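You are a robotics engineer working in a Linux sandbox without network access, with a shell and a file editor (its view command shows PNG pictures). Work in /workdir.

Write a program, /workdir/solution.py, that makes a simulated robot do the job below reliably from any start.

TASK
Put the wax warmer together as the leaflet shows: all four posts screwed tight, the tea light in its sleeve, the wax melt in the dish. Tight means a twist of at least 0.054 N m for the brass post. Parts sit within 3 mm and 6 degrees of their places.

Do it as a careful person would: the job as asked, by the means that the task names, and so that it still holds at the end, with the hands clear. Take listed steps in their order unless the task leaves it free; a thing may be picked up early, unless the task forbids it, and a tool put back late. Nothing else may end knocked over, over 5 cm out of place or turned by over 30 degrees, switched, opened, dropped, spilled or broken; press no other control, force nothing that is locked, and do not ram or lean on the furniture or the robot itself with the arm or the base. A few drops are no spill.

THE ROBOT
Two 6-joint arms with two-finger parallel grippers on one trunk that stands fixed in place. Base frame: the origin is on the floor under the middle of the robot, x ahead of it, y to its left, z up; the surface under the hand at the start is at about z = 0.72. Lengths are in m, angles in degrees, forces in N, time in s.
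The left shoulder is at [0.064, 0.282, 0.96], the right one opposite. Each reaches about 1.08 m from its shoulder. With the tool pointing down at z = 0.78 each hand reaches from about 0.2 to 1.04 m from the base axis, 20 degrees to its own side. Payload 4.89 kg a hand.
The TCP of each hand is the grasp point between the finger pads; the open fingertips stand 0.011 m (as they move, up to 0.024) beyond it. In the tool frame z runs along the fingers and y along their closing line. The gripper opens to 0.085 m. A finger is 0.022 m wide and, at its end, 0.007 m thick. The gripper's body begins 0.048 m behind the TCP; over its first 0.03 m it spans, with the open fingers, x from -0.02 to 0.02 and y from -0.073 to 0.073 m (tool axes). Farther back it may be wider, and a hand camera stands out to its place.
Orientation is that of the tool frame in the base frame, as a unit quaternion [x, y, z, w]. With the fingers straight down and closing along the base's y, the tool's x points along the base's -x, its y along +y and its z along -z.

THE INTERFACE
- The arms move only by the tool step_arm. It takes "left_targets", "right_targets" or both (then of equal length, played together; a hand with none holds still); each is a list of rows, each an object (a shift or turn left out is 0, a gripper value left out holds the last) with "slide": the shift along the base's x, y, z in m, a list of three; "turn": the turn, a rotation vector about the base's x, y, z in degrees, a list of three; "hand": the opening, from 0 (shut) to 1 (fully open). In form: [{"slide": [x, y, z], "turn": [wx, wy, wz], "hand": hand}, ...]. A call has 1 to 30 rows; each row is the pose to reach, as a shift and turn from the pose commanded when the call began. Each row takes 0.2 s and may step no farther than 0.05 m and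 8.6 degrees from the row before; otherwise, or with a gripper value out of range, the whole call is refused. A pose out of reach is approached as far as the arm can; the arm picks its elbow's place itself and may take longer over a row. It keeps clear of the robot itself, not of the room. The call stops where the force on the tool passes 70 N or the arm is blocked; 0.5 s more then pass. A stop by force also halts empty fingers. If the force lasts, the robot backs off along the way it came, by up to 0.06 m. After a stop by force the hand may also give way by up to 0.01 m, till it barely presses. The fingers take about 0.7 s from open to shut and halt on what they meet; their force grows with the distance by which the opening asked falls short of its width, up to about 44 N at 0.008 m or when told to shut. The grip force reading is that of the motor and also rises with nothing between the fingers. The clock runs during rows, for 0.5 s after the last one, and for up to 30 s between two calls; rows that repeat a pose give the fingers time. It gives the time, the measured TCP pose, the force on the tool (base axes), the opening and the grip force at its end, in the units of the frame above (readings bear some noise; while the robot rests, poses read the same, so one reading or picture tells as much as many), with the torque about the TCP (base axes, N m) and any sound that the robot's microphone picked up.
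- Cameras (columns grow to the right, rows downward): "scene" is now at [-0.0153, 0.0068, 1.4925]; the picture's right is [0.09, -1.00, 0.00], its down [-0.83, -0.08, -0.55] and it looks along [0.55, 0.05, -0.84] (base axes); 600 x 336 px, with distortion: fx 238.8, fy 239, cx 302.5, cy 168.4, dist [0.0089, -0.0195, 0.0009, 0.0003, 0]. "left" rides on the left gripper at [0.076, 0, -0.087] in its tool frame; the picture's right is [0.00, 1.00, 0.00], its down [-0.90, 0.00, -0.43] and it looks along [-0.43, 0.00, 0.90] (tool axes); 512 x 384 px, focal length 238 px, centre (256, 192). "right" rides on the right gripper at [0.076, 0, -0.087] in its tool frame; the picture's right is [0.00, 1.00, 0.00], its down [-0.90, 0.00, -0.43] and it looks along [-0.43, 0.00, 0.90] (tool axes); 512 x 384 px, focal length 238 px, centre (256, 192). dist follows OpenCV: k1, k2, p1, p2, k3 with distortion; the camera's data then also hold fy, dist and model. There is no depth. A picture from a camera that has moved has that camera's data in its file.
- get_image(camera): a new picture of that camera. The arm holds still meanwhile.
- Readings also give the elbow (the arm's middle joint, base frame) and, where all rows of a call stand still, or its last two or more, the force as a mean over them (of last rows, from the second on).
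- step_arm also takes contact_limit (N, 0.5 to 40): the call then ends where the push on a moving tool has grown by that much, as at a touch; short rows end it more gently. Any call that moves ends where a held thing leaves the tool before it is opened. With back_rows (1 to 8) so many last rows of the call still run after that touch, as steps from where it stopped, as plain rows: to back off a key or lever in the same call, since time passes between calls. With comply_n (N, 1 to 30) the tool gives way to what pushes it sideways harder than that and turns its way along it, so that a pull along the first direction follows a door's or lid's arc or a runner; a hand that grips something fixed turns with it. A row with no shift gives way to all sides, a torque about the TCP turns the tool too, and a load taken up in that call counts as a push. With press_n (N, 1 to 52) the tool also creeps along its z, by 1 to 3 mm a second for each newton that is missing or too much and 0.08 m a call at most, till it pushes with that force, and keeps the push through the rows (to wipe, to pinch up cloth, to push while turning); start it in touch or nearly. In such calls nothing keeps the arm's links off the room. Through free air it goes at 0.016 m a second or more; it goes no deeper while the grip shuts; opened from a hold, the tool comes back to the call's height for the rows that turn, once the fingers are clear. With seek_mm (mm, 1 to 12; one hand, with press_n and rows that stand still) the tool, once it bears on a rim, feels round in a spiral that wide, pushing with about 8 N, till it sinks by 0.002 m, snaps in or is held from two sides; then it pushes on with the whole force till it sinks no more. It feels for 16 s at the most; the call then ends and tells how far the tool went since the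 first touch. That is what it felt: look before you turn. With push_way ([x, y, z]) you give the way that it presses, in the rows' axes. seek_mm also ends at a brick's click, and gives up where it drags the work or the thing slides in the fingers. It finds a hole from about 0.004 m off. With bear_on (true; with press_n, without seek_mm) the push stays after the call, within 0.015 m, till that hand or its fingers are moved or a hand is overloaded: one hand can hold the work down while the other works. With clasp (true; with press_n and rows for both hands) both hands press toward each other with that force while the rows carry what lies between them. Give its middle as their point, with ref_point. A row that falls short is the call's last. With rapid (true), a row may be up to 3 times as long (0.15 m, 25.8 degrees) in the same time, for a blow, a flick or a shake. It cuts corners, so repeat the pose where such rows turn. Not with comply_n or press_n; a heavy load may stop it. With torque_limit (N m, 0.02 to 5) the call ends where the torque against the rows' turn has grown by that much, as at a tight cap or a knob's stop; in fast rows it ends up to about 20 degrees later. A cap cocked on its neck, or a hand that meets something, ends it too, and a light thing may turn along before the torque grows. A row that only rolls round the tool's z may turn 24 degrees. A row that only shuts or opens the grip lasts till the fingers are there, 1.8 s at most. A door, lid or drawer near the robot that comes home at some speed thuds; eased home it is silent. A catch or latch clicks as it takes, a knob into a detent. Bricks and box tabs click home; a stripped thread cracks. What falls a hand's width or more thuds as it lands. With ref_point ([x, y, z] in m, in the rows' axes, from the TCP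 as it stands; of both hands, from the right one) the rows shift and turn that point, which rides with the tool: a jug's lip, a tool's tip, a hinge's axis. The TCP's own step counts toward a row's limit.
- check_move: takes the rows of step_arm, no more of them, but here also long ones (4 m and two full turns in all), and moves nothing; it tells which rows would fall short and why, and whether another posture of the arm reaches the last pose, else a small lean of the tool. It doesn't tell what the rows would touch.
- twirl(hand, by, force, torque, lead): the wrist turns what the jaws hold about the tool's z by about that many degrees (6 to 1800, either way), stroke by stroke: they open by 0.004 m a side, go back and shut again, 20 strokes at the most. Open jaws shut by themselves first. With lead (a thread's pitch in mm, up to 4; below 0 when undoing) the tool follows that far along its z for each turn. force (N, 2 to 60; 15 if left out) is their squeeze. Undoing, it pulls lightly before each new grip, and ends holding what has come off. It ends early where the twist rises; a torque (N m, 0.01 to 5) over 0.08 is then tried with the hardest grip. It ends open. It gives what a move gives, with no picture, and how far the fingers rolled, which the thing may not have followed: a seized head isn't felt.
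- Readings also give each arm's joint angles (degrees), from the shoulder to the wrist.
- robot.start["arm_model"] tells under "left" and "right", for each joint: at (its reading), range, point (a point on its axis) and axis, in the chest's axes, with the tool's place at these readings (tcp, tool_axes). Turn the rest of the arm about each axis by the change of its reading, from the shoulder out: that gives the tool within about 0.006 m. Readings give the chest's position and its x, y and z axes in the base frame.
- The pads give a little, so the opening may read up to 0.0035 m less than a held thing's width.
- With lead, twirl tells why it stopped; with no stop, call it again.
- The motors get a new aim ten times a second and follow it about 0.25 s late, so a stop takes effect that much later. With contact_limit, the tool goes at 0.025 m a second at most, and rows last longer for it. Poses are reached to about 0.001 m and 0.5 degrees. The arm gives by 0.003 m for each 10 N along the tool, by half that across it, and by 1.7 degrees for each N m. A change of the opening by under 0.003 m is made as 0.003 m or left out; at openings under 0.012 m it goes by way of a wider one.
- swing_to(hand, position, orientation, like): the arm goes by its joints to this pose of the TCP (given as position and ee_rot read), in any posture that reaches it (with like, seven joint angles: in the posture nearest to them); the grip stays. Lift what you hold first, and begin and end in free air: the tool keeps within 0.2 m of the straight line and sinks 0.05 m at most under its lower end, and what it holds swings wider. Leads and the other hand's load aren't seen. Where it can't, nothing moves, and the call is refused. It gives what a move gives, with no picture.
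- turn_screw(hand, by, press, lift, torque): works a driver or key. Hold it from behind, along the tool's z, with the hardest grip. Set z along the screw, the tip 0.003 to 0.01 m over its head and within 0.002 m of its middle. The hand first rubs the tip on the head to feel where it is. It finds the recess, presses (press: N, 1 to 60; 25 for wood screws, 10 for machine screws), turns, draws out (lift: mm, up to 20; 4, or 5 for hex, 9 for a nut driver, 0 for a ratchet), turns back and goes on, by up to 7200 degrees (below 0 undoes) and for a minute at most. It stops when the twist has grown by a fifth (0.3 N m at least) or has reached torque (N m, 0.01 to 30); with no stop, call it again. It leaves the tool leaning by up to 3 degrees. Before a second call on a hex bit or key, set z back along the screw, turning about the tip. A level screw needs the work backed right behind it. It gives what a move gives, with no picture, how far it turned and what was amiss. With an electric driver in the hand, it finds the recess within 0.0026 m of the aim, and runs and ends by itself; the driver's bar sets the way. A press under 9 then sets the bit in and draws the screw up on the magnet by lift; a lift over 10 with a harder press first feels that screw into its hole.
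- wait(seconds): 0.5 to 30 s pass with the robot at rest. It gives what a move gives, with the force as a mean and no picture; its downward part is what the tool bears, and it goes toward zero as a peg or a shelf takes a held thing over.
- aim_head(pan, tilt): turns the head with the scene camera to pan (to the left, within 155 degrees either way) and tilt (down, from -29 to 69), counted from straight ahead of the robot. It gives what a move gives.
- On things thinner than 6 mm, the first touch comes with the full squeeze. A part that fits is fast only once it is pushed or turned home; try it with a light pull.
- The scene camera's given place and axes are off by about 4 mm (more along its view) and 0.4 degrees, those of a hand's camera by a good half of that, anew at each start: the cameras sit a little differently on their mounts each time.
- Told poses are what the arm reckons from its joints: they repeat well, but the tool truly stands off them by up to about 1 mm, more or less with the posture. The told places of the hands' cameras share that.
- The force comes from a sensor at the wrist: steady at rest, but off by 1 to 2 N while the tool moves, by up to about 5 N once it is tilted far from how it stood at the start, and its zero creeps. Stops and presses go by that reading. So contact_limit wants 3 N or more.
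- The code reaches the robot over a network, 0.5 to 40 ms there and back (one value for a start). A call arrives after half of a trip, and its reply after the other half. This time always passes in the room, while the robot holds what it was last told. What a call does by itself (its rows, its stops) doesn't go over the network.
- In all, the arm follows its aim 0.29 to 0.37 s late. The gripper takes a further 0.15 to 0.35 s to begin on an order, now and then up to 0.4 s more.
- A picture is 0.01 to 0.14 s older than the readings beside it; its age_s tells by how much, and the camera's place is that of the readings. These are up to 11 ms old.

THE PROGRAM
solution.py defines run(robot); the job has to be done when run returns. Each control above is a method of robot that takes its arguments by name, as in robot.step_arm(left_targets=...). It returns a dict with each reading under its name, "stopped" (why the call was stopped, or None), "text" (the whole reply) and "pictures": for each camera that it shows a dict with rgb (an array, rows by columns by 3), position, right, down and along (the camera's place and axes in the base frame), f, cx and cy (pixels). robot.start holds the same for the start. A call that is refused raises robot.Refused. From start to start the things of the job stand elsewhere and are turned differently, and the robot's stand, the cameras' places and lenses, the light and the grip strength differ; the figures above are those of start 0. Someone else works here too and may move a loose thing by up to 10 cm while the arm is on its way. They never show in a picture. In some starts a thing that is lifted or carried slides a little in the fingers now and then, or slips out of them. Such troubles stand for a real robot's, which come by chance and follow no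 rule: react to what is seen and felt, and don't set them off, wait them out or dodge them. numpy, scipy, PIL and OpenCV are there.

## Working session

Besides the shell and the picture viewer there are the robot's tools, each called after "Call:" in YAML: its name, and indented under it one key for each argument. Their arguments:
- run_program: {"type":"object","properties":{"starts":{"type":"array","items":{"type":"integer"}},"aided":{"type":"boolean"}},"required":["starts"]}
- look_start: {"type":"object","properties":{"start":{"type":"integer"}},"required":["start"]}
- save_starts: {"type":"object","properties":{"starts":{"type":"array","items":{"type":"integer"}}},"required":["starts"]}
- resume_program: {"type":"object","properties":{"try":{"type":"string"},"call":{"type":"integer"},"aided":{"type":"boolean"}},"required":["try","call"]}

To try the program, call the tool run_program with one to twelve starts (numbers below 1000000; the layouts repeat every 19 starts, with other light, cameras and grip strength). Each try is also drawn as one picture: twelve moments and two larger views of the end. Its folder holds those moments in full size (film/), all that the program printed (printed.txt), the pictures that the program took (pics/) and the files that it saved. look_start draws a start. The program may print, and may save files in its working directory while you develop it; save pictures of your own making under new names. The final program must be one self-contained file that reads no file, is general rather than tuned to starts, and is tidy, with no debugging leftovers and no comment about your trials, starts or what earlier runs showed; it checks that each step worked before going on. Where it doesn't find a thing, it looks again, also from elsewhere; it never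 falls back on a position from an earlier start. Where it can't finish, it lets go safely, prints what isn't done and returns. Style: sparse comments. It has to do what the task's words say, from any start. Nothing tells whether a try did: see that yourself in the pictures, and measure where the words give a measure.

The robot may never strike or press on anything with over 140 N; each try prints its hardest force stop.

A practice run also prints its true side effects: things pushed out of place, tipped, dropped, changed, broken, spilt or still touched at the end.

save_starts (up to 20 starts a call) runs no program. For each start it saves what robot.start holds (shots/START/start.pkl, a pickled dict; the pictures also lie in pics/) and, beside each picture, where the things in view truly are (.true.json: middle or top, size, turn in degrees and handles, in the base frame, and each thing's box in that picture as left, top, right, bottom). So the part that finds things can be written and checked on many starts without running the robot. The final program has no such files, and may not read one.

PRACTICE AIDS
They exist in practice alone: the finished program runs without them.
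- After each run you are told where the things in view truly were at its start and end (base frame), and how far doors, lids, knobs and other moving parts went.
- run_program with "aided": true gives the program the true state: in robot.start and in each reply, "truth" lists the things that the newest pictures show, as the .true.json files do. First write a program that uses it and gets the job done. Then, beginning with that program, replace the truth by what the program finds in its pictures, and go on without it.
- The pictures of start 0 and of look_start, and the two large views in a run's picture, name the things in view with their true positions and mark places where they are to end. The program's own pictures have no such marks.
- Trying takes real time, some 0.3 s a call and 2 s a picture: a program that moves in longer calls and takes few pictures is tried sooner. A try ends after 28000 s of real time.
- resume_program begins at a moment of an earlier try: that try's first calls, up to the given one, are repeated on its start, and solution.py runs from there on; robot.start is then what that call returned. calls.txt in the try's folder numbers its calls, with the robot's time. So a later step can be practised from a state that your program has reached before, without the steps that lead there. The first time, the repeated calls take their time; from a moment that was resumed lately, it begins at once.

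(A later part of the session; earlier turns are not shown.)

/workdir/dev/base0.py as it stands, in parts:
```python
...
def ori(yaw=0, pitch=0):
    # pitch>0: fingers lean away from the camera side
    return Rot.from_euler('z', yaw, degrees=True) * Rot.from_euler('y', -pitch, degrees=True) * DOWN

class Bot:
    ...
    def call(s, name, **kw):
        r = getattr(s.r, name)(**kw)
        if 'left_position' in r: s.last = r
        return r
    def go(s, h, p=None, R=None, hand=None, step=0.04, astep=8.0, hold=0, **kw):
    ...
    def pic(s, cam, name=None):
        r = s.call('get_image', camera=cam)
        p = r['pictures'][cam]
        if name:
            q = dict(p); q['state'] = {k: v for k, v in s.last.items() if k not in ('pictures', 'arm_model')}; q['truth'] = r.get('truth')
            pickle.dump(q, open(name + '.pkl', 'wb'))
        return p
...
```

View /workdir/pics/a.png

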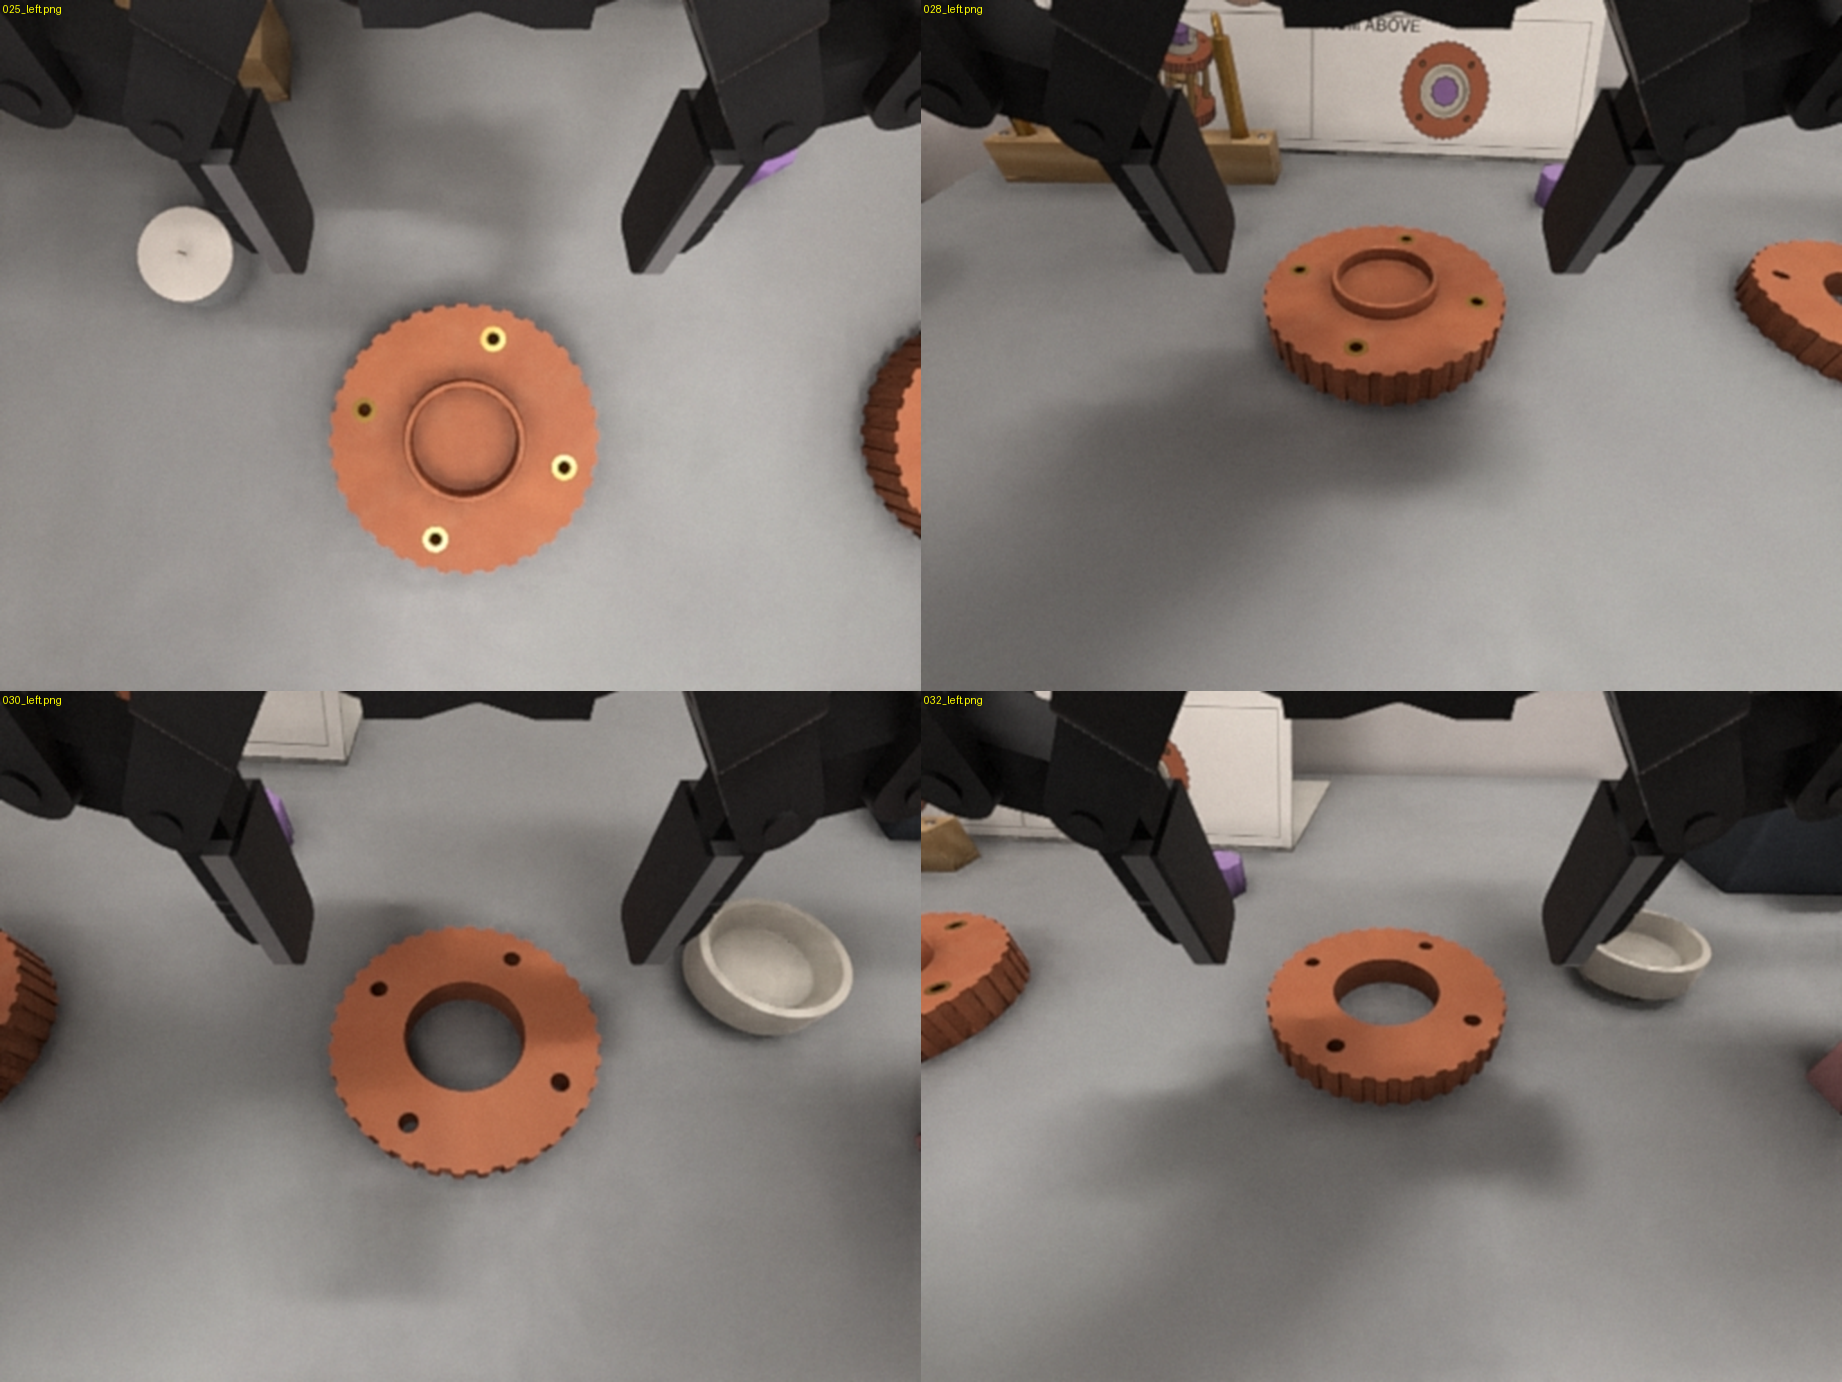

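View /workdir/pics/b.png

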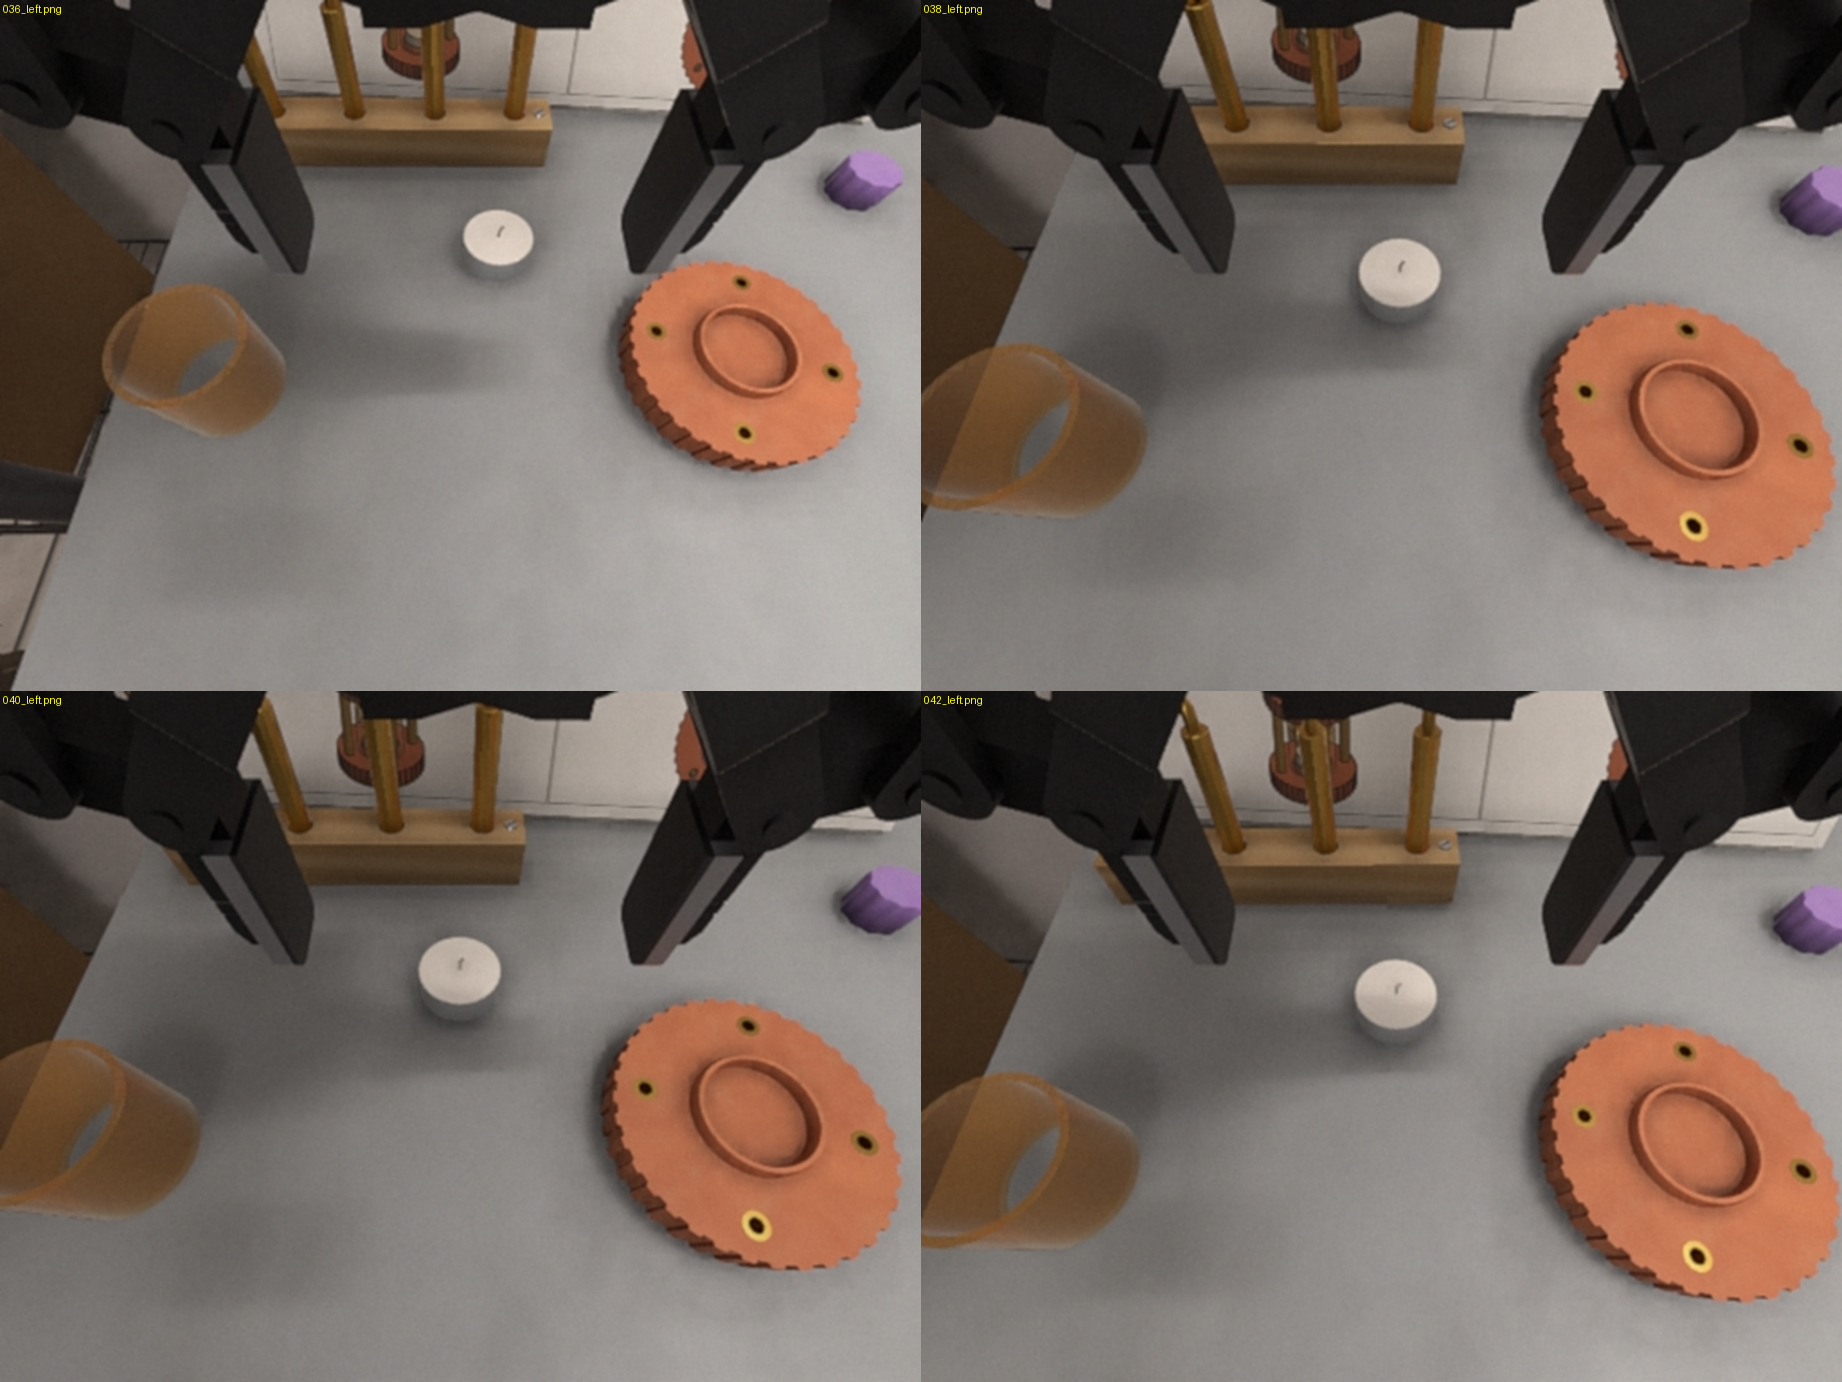

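View /workdir/pics/c.png

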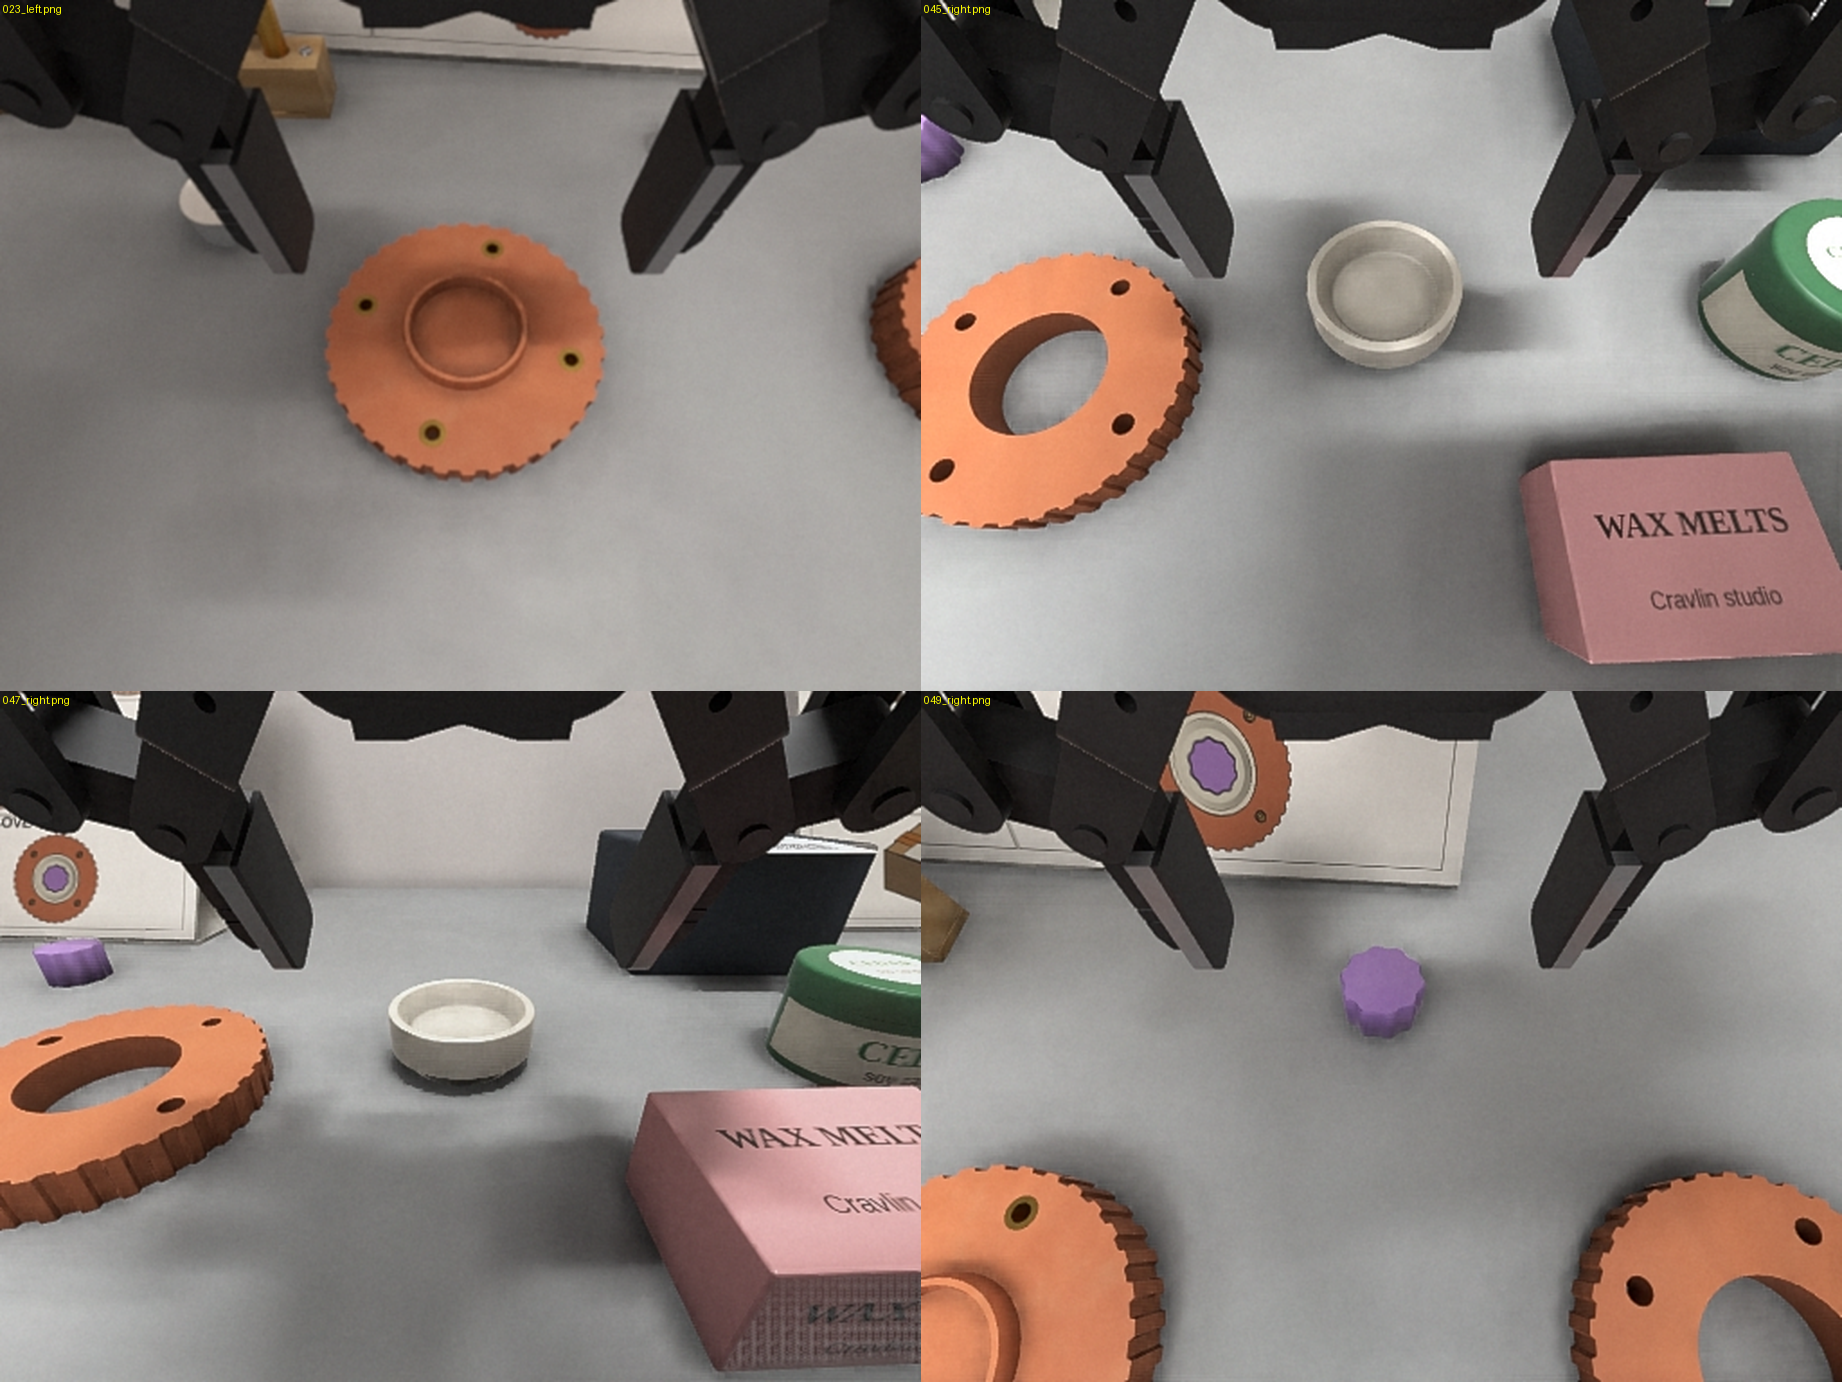

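```bash
cd /workdir; python3 -c "
import pickle
for n in ['sleeve0','light0','posts0','posts1']:
    q=pickle.load(open(f'runs/002_start0/{n}.pkl','rb'))
    s=q['state']; print(n,s['stopped'],s['left_position'],s['left_ee_rot'],s['left_joint angles'],s['left_elbow'],s['left_ft_force'])
    print(q['position'],q['right'],q['down'],q['along'],q['f'])
"; python3 -c "
from PIL import Image
W=Image.new('RGB',(1800,2016))
for k,s in enumerate([7,13]):
    W.paste(Image.open(f'shots/{s}/pics/000_scene.png').resize((1800,1008),Image.LANCZOS),(0,k*1008))
W.save('pics/a.png')
"
```

```text
sleeve0 stopped in row 9 (left hand): the arm was blocked; the commanded pose is now the measured one [0.4247, 0.2265, 0.8373] [0.009, 1.0, -0.004, 0.002] [8.8, 5.6, 0.0, 135.2, 141.1, 89.6, 7.8] [0.1001, 0.407, 1.3831] [0.5, 0.5, -0.9]
[0.3485 0.2284 0.9238] [ 0.0184  0.9998 -0.0082] [ 0.901  -0.0131  0.4336] [ 0.4334 -0.0153 -0.9011] 237.6
light0 stopped in row 3 (left hand): the arm was blocked (forearm on something outside); the commanded pose is now the measured one [0.4629, 0.2128, 0.8184] [0.006, 1.0, 0.0, -0.004] [9.9, 13.4, 0.0, 129.5, 142.6, 89.9, 9.2] [0.1561, 0.396, 1.373] [1.6, 0.5, -0.5]
[0.3878 0.2134 0.9053] [0.0125 0.9999 0.    ] [ 0.9055 -0.0113  0.4241] [ 0.4241 -0.0053 -0.9057] 237.6
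posts0 stopped in row 2 (left hand): the arm was blocked (forearm on something outside); the commanded pose is now the measured one [0.4628, 0.2037, 0.8176] [0.007, 1.0, 0.0, 0.016] [11.4, 13.5, 0.0, 130.4, 145.7, 90.4, 10.6] [0.1561, 0.394, 1.373] [-0.1, 0.2, -0.6]
[0.3841 0.2048 0.9021] [0.0144 0.9999 0.001 ] [ 0.8888 -0.0132  0.4581] [ 0.4581 -0.0057 -0.8889] 237.6
posts1 stopped in row 3 (left hand): the arm was blocked (forearm on something outside); the commanded pose is now the measured one [0.4726, 0.2111, 0.8227] [0.009, 1.0, -0.001, 0.014] [10.0, 13.4, 0.0, 129.3, 144.2, 90.1, 9.1] [0.1559, 0.3959, 1.3732] [0.1, -0.3, -0.7]
[0.3945 0.2126 0.9074] [ 0.0175  0.9999 -0.0011] [ 0.8904 -0.0151  0.4549] [ 0.4548 -0.009  -0.8906] 237.6
```

View /workdir/pics/a.png

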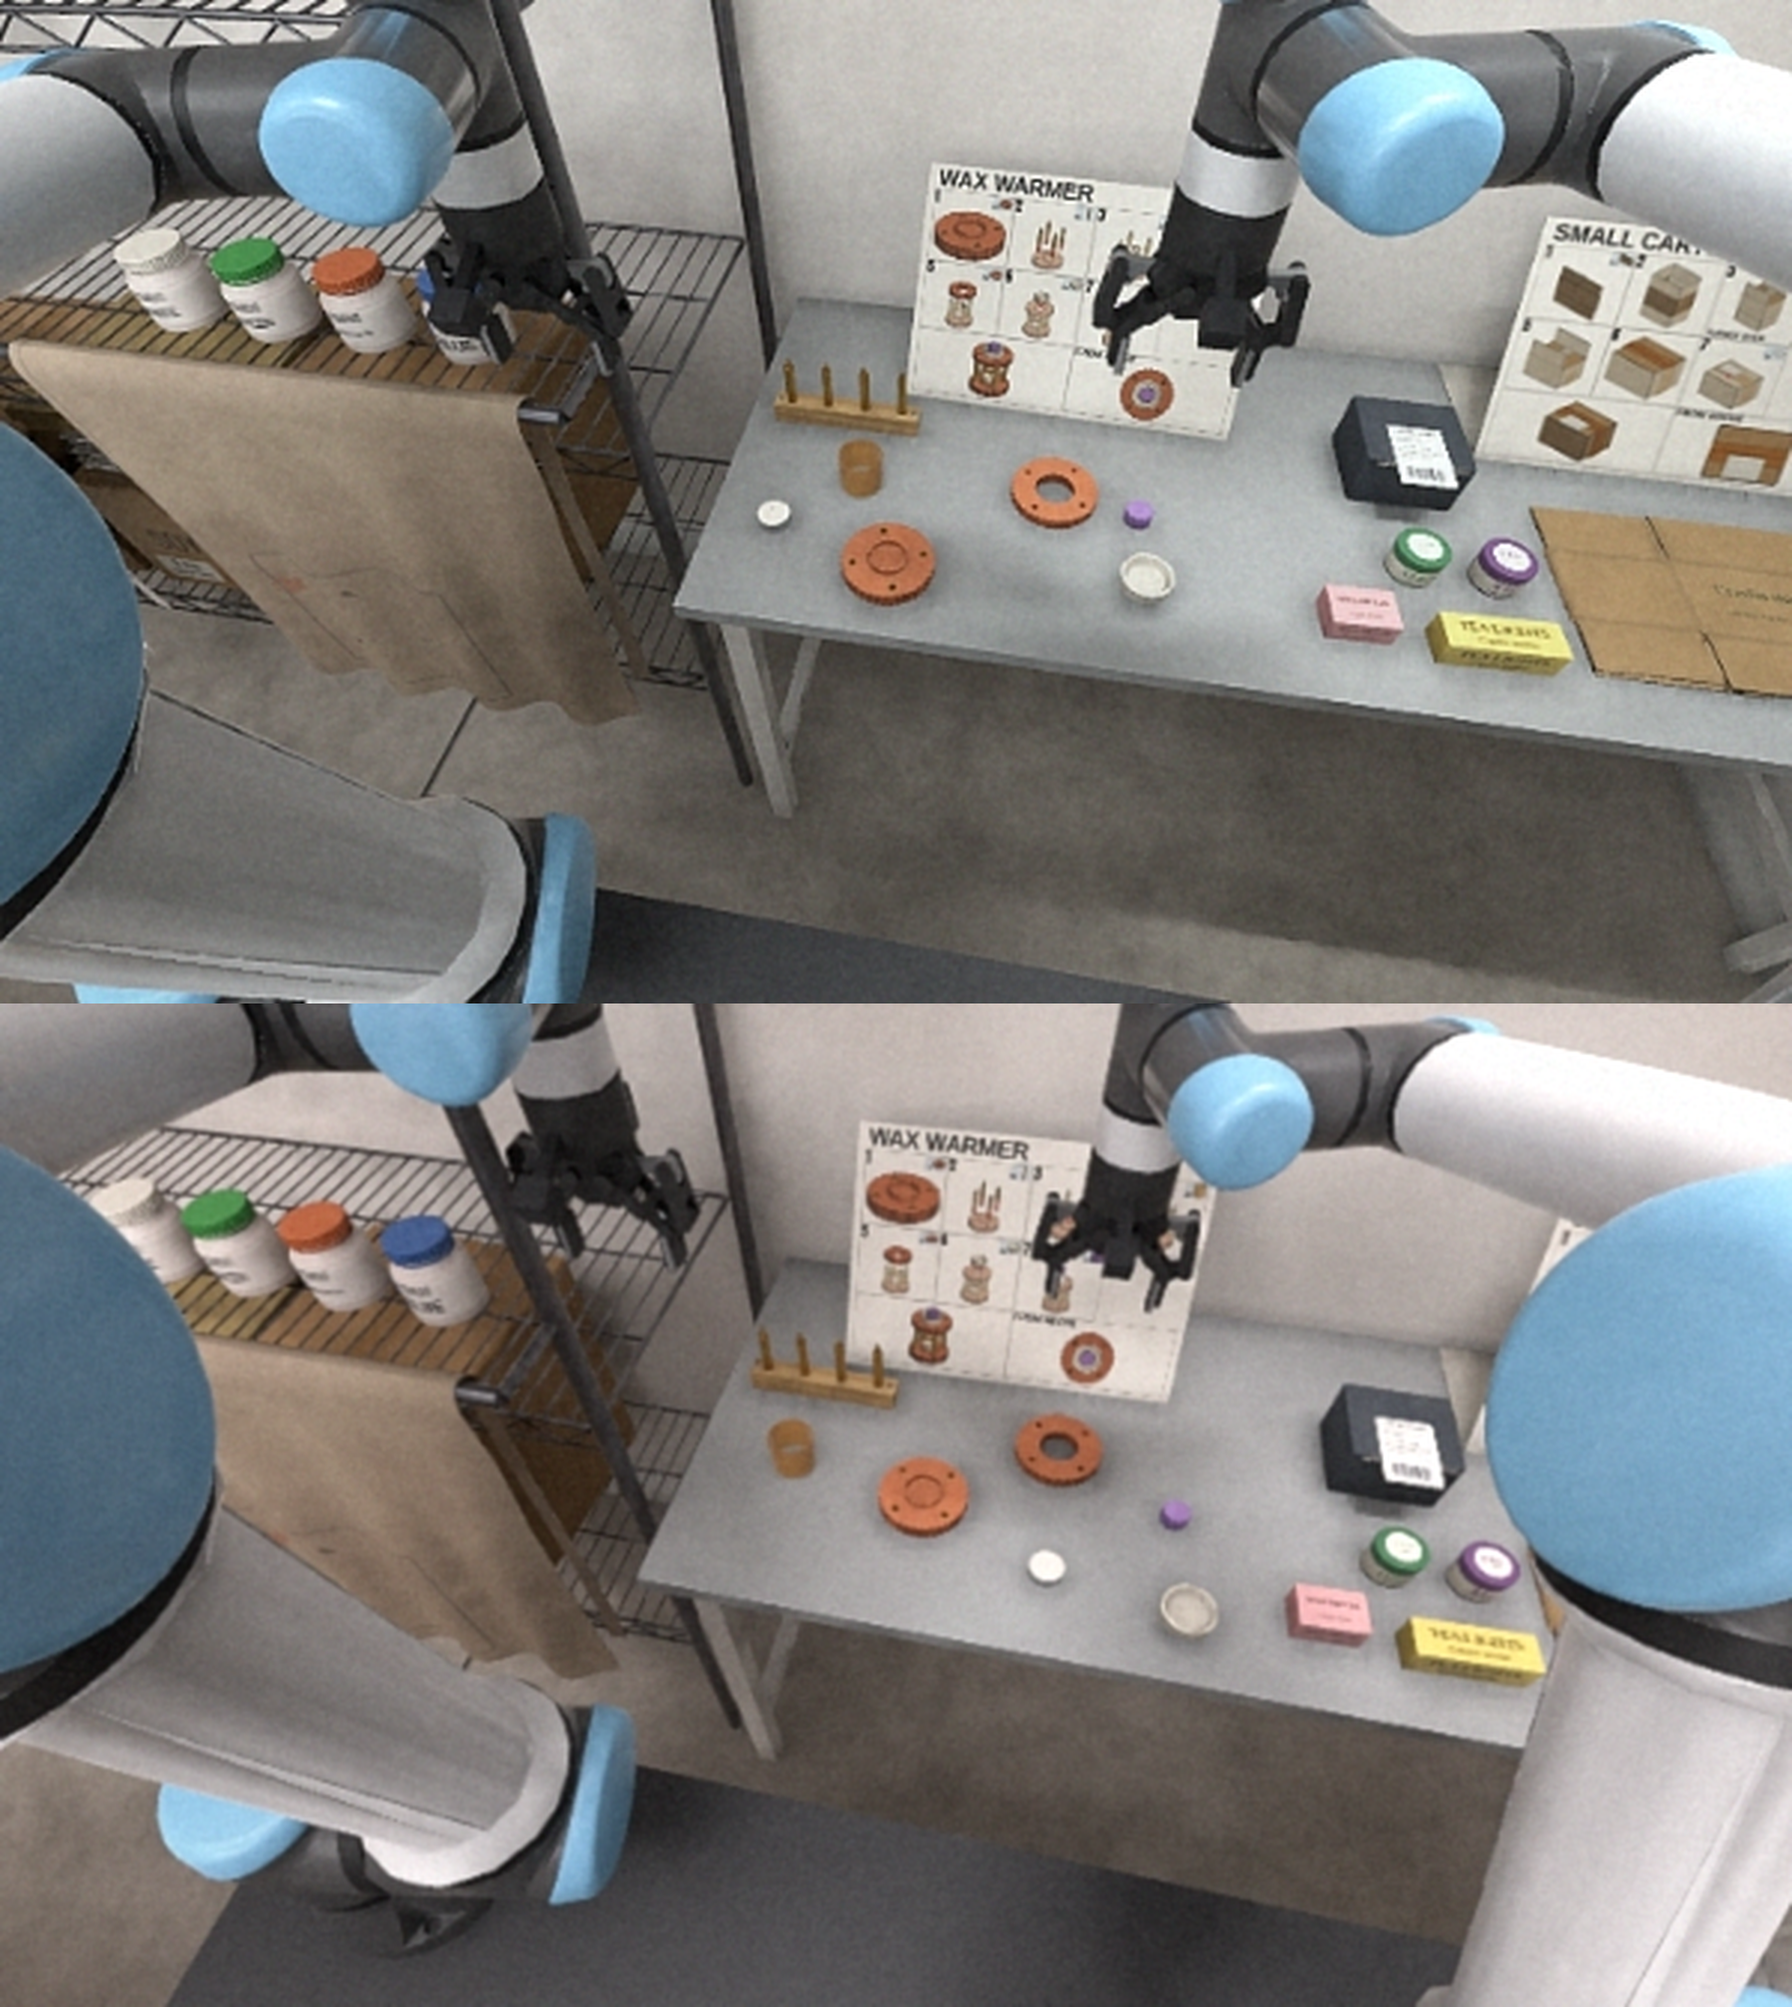

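```bash
cd /workdir; cat > dev/geo.py <<'E'
import numpy as np, cv2, pickle, json
def ray(c, u, v):
    if 'dist' in c:
        K=np.array([[c['f'],0,c['cx']],[0,c['fy'],c['cy']],[0,0,1.]])
        x,y=cv2.undistortPoints(np.array([[[u,v]]],float),K,np.array(c['dist'],float))[0,0]
    else: x,y=(u-c['cx'])/c['f'],(v-c['cy'])/c['f']
    return np.array(c['along'])+x*np.array(c['right'])+y*np.array(c['down'])
def onz(c,u,v,z):
    d=ray(c,u,v);p=np.array(c['position']);return p+d*(z-p[2])/d[2]
def onx(c,u,v,x):
    d=ray(c,u,v);p=np.array(c['position']);return p+d*(x-p[0])/d[0]
def start(s): return pickle.load(open(f'/workdir/shots/{s}/start.pkl','rb'))
def truths(s):
    T={}
    for c in ('scene','left','right'):
        for x in json.load(open(f'/workdir/shots/{s}/pics/000_{c}.true.json'))['things']:
            if x['name']=='brass post': T.setdefault('posts',set()).add(tuple(x['centre']))
            else: T.setdefault(x['name'],x)
    T['posts']=sorted(T['posts'],key=lambda p:p[1])
    return T
E
cd dev; python3 -c "
from geo import *
c=start(7)['pictures']['scene']; off=np.array([.2,-.05,0])
print('foot',onz(c,750/3,790/3,0)-off,'corner',onz(c,678/3,605/3,.72)-off,'back corner',onz(c,803/3,300/3,.72)-off)
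p=onz(c,750/3,790/3,0)
print('upright', onx(c,690/3,590/3,p[0])-off, onx(c,505/3,0,p[0])-off, 'rail end',onx(c,565/3,415/3,.48)-off)
print('back upright',onz(c,745/3,240/3,.835)-off)
c=start(13)['pictures']['scene']; off=np.array([.1,0,0])
print('foot',onz(c,740/3,(1735-1008)/3,0)-off,'corner',onz(c,641/3,(1585-1008)/3,.72)-off,'back corner',onz(c,792/3,(1265-1008)/3,.72)-off)
p=onz(c,740/3,(1735-1008)/3,0)
print('upright', onx(c,655/3,(1540-1008)/3,p[0])-off, onx(c,465/3,(1115-1008)/3,p[0])-off, 'rail end',onx(c,502/3,(1403-1008)/3,.38)-off)
c=start(0)['pictures']['left']
print('left cam corner',onz(c,333,59,.72), 'upright',[onz(c,333,135,z).round(3) for z in (.5,.6,.7)], [onz(c,505,268,z).round(3) for z in (.9,.95,1.)])
for s in range(19):
    d=start(s);print(s,d['left_position'],d['left_joint angles'],d['right_position'],d['right_joint angles'], d['chest position'])
"

```

```text
foot [0.37497863 0.44695828 0.        ] corner [0.28164508 0.39818437 0.72      ] back corner [0.83729148 0.40074487 0.72      ]
upright [0.37497863 0.43869758 0.60915829] [0.37497863 0.43550205 1.28296034] rail end [0.28       0.44079535 0.9931245 ]
back upright [0.80361188 0.4634899  0.835     ]
foot [0.36869494 0.43429334 0.        ] corner [0.27520011 0.39142125 0.72      ] back corner [0.83392831 0.38414777 0.72      ]
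upright [0.36869494 0.42860988 0.6595144 ] [0.36869494 0.42802991 1.19200158] rail end [0.28       0.44003419 0.99195959]
left cam corner [0.27231554 0.39415243 0.72      ] upright [array([0.415, 0.478, 0.5  ]), array([0.394, 0.446, 0.6  ]), array([0.372, 0.413, 0.7  ])] [array([0.45 , 0.519, 0.9  ]), array([0.403, 0.451, 0.95 ]), array([0.355, 0.382, 1.   ])]
0 [0.3702, 0.295, 0.9763] [-1.5, -22.2, 0.0, 132.3, 110.0, 90.2, -1.9] [0.5546, -0.0808, 1.0244] [21.5, 14.6, 0.0, 90.9, 105.5, 90.0, 21.6] [-0.0, -0.0, 0.9601]
1 [0.4239, 0.2131, 1.0596] [10.9, -12.0, 0.0, 112.9, 100.9, 90.0, 10.9] [0.623, -0.1782, 1.0462] [10.6, 15.6, 0.0, 86.3, 102.0, 90.0, 10.6] [-0.0001, -0.0001, 0.96]
2 [0.4173, 0.2242, 1.0626] [9.5, -13.8, 0.0, 113.8, 100.0, 90.0, 9.4] [0.6303, -0.202, 0.9718] [8.3, 18.3, 0.0, 94.2, 112.5, 90.0, 8.3] [0.0001, 0.0002, 0.9599]
3 [0.3997, 0.2552, 0.9936] [5.1, -15.8, 0.0, 125.7, 109.9, 90.1, 5.1] [0.5484, -0.1126, 1.0022] [18.8, 12.5, 0.0, 97.0, 109.4, 90.0, 18.8] [0.0002, 0.0001, 0.9601]
4 [0.3825, 0.2806, 1.0654] [0.9, -22.9, 0.0, 119.3, 96.5, 89.9, 0.9] [0.5526, -0.0924, 1.0268] [20.5, 13.4, 0.0, 92.1, 105.5, 89.9, 20.5] [-0.0001, -0.0001, 0.9602]
5 [0.3726, 0.293, 1.0239] [-1.3, -24.1, 0.0, 126.2, 102.1, 90.0, -1.3] [0.5563, -0.0697, 1.06] [22.4, 14.5, 0.0, 85.7, 100.2, 89.9, 22.6] [0.0001, 0.0, 0.96]
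6 [0.3671, 0.3004, 1.0513] [-2.7, -26.2, 0.0, 123.2, 96.9, 90.1, -2.6] [0.5522, -0.0966, 1.0172] [20.2, 13.4, 0.0, 93.5, 107.0, 90.1, 20.2] [0.0001, 0.0001, 0.96]
7 [0.4897, 0.3825, 1.0539] [-13.1, -9.9, 0.0, 112.1, 102.1, 90.0, -13.2] [0.5478, -0.1184, 1.0649] [18.2, 9.8, 0.0, 90.8, 100.6, 90.0, 18.2] [-0.0, 0.0001, 0.9601]
8 [0.4763, 0.2958, 1.0712] [-1.4, -10.0, 0.0, 109.6, 99.6, 90.0, -1.4] [0.6206, -0.223, 0.994] [6.4, 15.1, 0.0, 95.0, 110.1, 90.1, 6.2] [-0.0002, 0.0003, 0.9598]
9 [0.4195, 0.2216, 1.0144] [9.8, -11.6, 0.0, 119.4, 107.8, 90.0, 9.8] [0.6312, -0.2171, 1.0041] [6.8, 16.2, 0.0, 91.9, 108.1, 90.0, 6.8] [0.0001, 0.0001, 0.9599]
10 [0.3809, 0.2826, 0.9718] [0.6, -19.4, 0.0, 131.4, 112.0, 90.0, 0.5] [0.5435, -0.1387, 1.0452] [16.3, 8.4, 0.0, 95.3, 103.7, 89.9, 16.7] [-0.0001, -0.0001, 0.9601]
11 [0.4255, 0.3647, 0.9865] [-12.7, -16.7, 0.0, 127.4, 110.7, 90.0, -12.7] [0.5599, -0.0215, 1.0596] [26.4, 18.9, 0.0, 80.0, 98.9, 89.9, 26.5] [-0.0, -0.0001, 0.9599]
12 [0.4254, 0.3648, 0.9616] [-12.7, -15.1, 0.0, 130.2, 115.1, 90.0, -12.7] [0.5937, -0.0566, 1.0015] [22.3, 21.6, 0.0, 85.0, 106.6, 90.0, 22.3] [0.0001, 0.0, 0.9599]
13 [0.5137, 0.3696, 1.0515] [-10.8, -6.2, 0.0, 109.3, 103.1, 90.0, -10.8] [0.6459, -0.0463, 0.9697] [21.4, 29.4, 0.0, 78.2, 107.6, 90.0, 21.4] [0.0, -0.0, 0.96]
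14 [0.3242, 0.2118, 1.0713] [14.8, -25.5, 0.0, 120.0, 94.6, 90.1, 14.7] [0.5559, -0.073, 1.0139] [22.2, 15.6, 0.0, 91.2, 106.8, 90.0, 22.2] [0.0, -0.0001, 0.96]
15 [0.4978, 0.3406, 1.0278] [-7.3, -6.9, 0.0, 113.6, 106.6, 90.0, -7.3] [0.615, -0.0957, 1.0457] [18.3, 19.7, 0.0, 80.9, 100.6, 90.0, 18.3] [-0.0001, 0.0, 0.96]
16 [0.377, 0.2877, 1.0058] [-0.3, -22.3, 0.0, 127.9, 105.6, 90.0, -0.3] [0.5796, -0.1452, 1.0374] [14.7, 12.5, 0.0, 91.5, 104.0, 90.0, 14.7] [0.0002, -0.0002, 0.96]
17 [0.4171, 0.3758, 1.0302] [-15.0, -20.6, 0.0, 123.2, 102.7, 89.8, -14.9] [0.5553, -0.0759, 1.0241] [22.0, 15.0, 0.0, 90.4, 105.5, 90.0, 22.0] [-0.0, 0.0001, 0.9601]
18 [0.3035, 0.3654, 0.971] [-19.8, -40.4, 0.0, 140.8, 100.5, 90.1, -19.8] [0.5603, -0.0141, 1.0282] [27.1, 20.4, 0.0, 82.6, 103.0, 90.0, 27.0] [0.0, -0.0001, 0.96]
```

```bash
cd /workdir/dev; cat > m1.py <<'E'
from geo import *
def L(n): return pickle.load(open(f'/workdir/runs/002_start0/{n}.pkl','rb'))
def px(u,v): return 511.5-u/1.8-0.0+0.28-0.5+.22, 383.5-v/1.8
def tri(obs):
    A=np.zeros((3,3));b=np.zeros(3)
    for c,(u,v) in obs:
        d=ray(c,*px(u,v));d/=np.linalg.norm(d);M=np.eye(3)-np.outer(d,d);A+=M;b+=M@np.array(c['position'])
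    return np.linalg.solve(A,b)
b0,b1,b2=L('base0'),L('base1'),L('base2')
H=[]
for p0,p1,p2 in [((492,248),(493,339),(1406-921,238)),((366,304),(364,409),(1300-921,269)),((570,359),(564,467),(1476-921,301)),((432,432),(435,539),(1356-921,347))]:
    h=tri([(b0,p0),(b1,p1),(b2,p2)]);H.append(h);print(h.round(4))
H=np.array(H);c=H.mean(0);print(c,np.linalg.norm(H-c,axis=1),np.degrees(np.arctan2(*(H-c)[:,1::-1].T)))
z=c[2]
def d(cam,a,b,z): return np.linalg.norm(onz(cam,*px(*a),z)-onz(cam,*px(*b),z))
print('base od',d(b1,(329,438),(600,438),z),'collar od',d(b1,(404,440),(525,440),.746),'id',d(b1,(410,440),(519,440),.746),'hole',d(b1,(486.5,339),(499.5,339),z),'insert',d(b1,(480,339),(506,339),z))
r0,r1=L('ring0'),L('ring1')
H=[]
for p0,p1 in [((512,959-691),(1425-921,945-691)),((378,989-691),(1312-921,962-691)),((560,1082-691),(1472-921,1020-691)),((408,1122-691),(1335-921,1045-691))]:
    h=tri([(r0,p0),(r1,p1)]);H.append(h);print(h.round(4))
H=np.array(H);c=H.mean(0);print(c,np.linalg.norm(H-c,axis=1),np.degrees(np.arctan2(*(H-c)[:,1::-1].T)))
print('ring id',d(r0,(404,1037-691),(525,1037-691),.735),'hole',d(r0,(550,1082-691),(570,1082-691),.735))
d0=L('dish0');print('dish od',d(d0,(1307-921,285),(1463-921,285),.744),'id',d(d0,(1316-921,285),(1453-921,285),.744))
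p=L('posts1')
for uv in [(1418-921,848-691),(1428-921,733-691),(1460-921,858-691),(1453-921,902-691),(1456-921,830-691)]:
    print(onx(p,*px(*uv),.59).round(4), onz(p,*px(*uv),.72).round(4),onz(p,*px(*uv),.745).round(4))
E
python3 m1.py
```

```text
[0.4714 0.082  0.742 ]
[0.4441 0.1324 0.7419]
[0.4211 0.0545 0.7417]
[0.3934 0.1047 0.7419]
[0.43249531 0.09337933 0.74186096] [0.04053202 0.04069066 0.0405615  0.040718  ] [ -16.26517222   73.40903741 -106.32928394  163.91622894]
base od 0.10628518739542357 collar od 0.04628503563208661 id 0.04169478410809794 hole 0.005112654365491972 insert 0.010225308733536333
[ 0.4655 -0.1511  0.7364]
[ 0.451  -0.0953  0.736 ]
[ 0.4107 -0.1664  0.7354]
[ 0.3955 -0.1106  0.7359]
[ 0.43066337 -0.13084366  0.73592687] [0.04031098 0.04092174 0.04081724 0.04058044] [ -30.11107739   60.25446414 -119.3621552   150.04538627]
ring id 0.04754031798458213 hole 0.007464923051711945
dish od 0.05820171317300546 id 0.051113057141036124
[0.59   0.1889 0.7474] [0.6235 0.1848 0.72  ] [0.5929 0.1885 0.745 ]
[0.59   0.1892 0.8048] [0.7515 0.1698 0.72  ] [0.7039 0.1755 0.745 ]
[0.59   0.165  0.7405] [0.614  0.1591 0.72  ] [0.5847 0.1662 0.745 ]
[0.59   0.1638 0.7071] [0.5774 0.1669 0.72  ] [0.553 0.173 0.745]
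[0.59   0.17   0.7582] [0.64   0.1591 0.72  ] [0.6073 0.1662 0.745 ]
```

```bash
cd /workdir; cat >> dev/base0.py <<'E'
def brief(r, h='right', tag=''):
    keep = [l for l in r['text'].split('\n') if not any(l.startswith(k) for k in ('chest', 'head', 'left_' if h == 'right' else 'right_', h + '_elbow', h + ' joints', h + '_joint'))]
    print(tag, ' | '.join(keep).replace(h + '_', ''))
def tp(r, *names):
    for t in r.get('truth') or []:
        if t['name'] in names: print('    T', {k: v for k, v in t.items() if k not in ('box', 'size')})
E
cat > dev/e2.py <<'E'
def run(robot):
    b = Bot(robot)
    brief(b.go('left', [0.25, 0.22, 1.05], ori(0)), 'left')
    brief(b.go('right', [0.55, 0.19, 0.90], ori(0)))
    b.pic('right', 'rack')
    brief(b.go('right', [0.59, 0.193, 0.86], ori(0), hand=0.35))
    b.pic('right', 'rack2')
    brief(b.go('right', [0.59, 0.193, 0.807], ori(0), contact_limit=5))
    brief(b.call('step_arm', right_targets=[dict(hand=0)]), tag='grip')
    b.pic('right', 'held0')
    brief(b.go('right', [0.59, 0.193, 0.86], ori(0), step=0.015), tag='lift')
    b.pic('right', 'held1')
    a = np.radians(-151 + 45 + 90)
    hole = np.array([0.434 + 0.04 * np.cos(a), 0.095 + 0.04 * np.sin(a)])
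    brief(b.go('right', [*hole, 0.86], ori(0)))
    brief(b.go('right', [*hole, 0.83], ori(0)))
    b.pic('right', 'above')
    brief(b.go('left', [0.36, 0.12, 0.84], ori(0, 30)), 'left')
    r = b.call('get_image', camera='left'); tp(r, 'brass post', 'warmer base')
    brief(b.go('right', [*hole, 0.81], ori(0), contact_limit=4), tag='touch')
    r = b.call('get_image', camera='left'); tp(r, 'brass post', 'warmer base')
    brief(b.call('step_arm', right_targets=[dict(slide=[0, 0, 0])] * 3, press_n=8, seek_mm=3), tag='seek')
    r = b.call('get_image', camera='left'); tp(r, 'brass post', 'warmer base')
    for i in range(3):
        brief(b.call('twirl', hand='right', by=720, force=20, torque=0.07, lead=0.8), tag='twirl')
        r = b.call('get_image', camera='left'); tp(r, 'brass post', 'warmer base')
E
cat dev/base0.py dev/e2.py > solution.py
```

```text
(no output)
```

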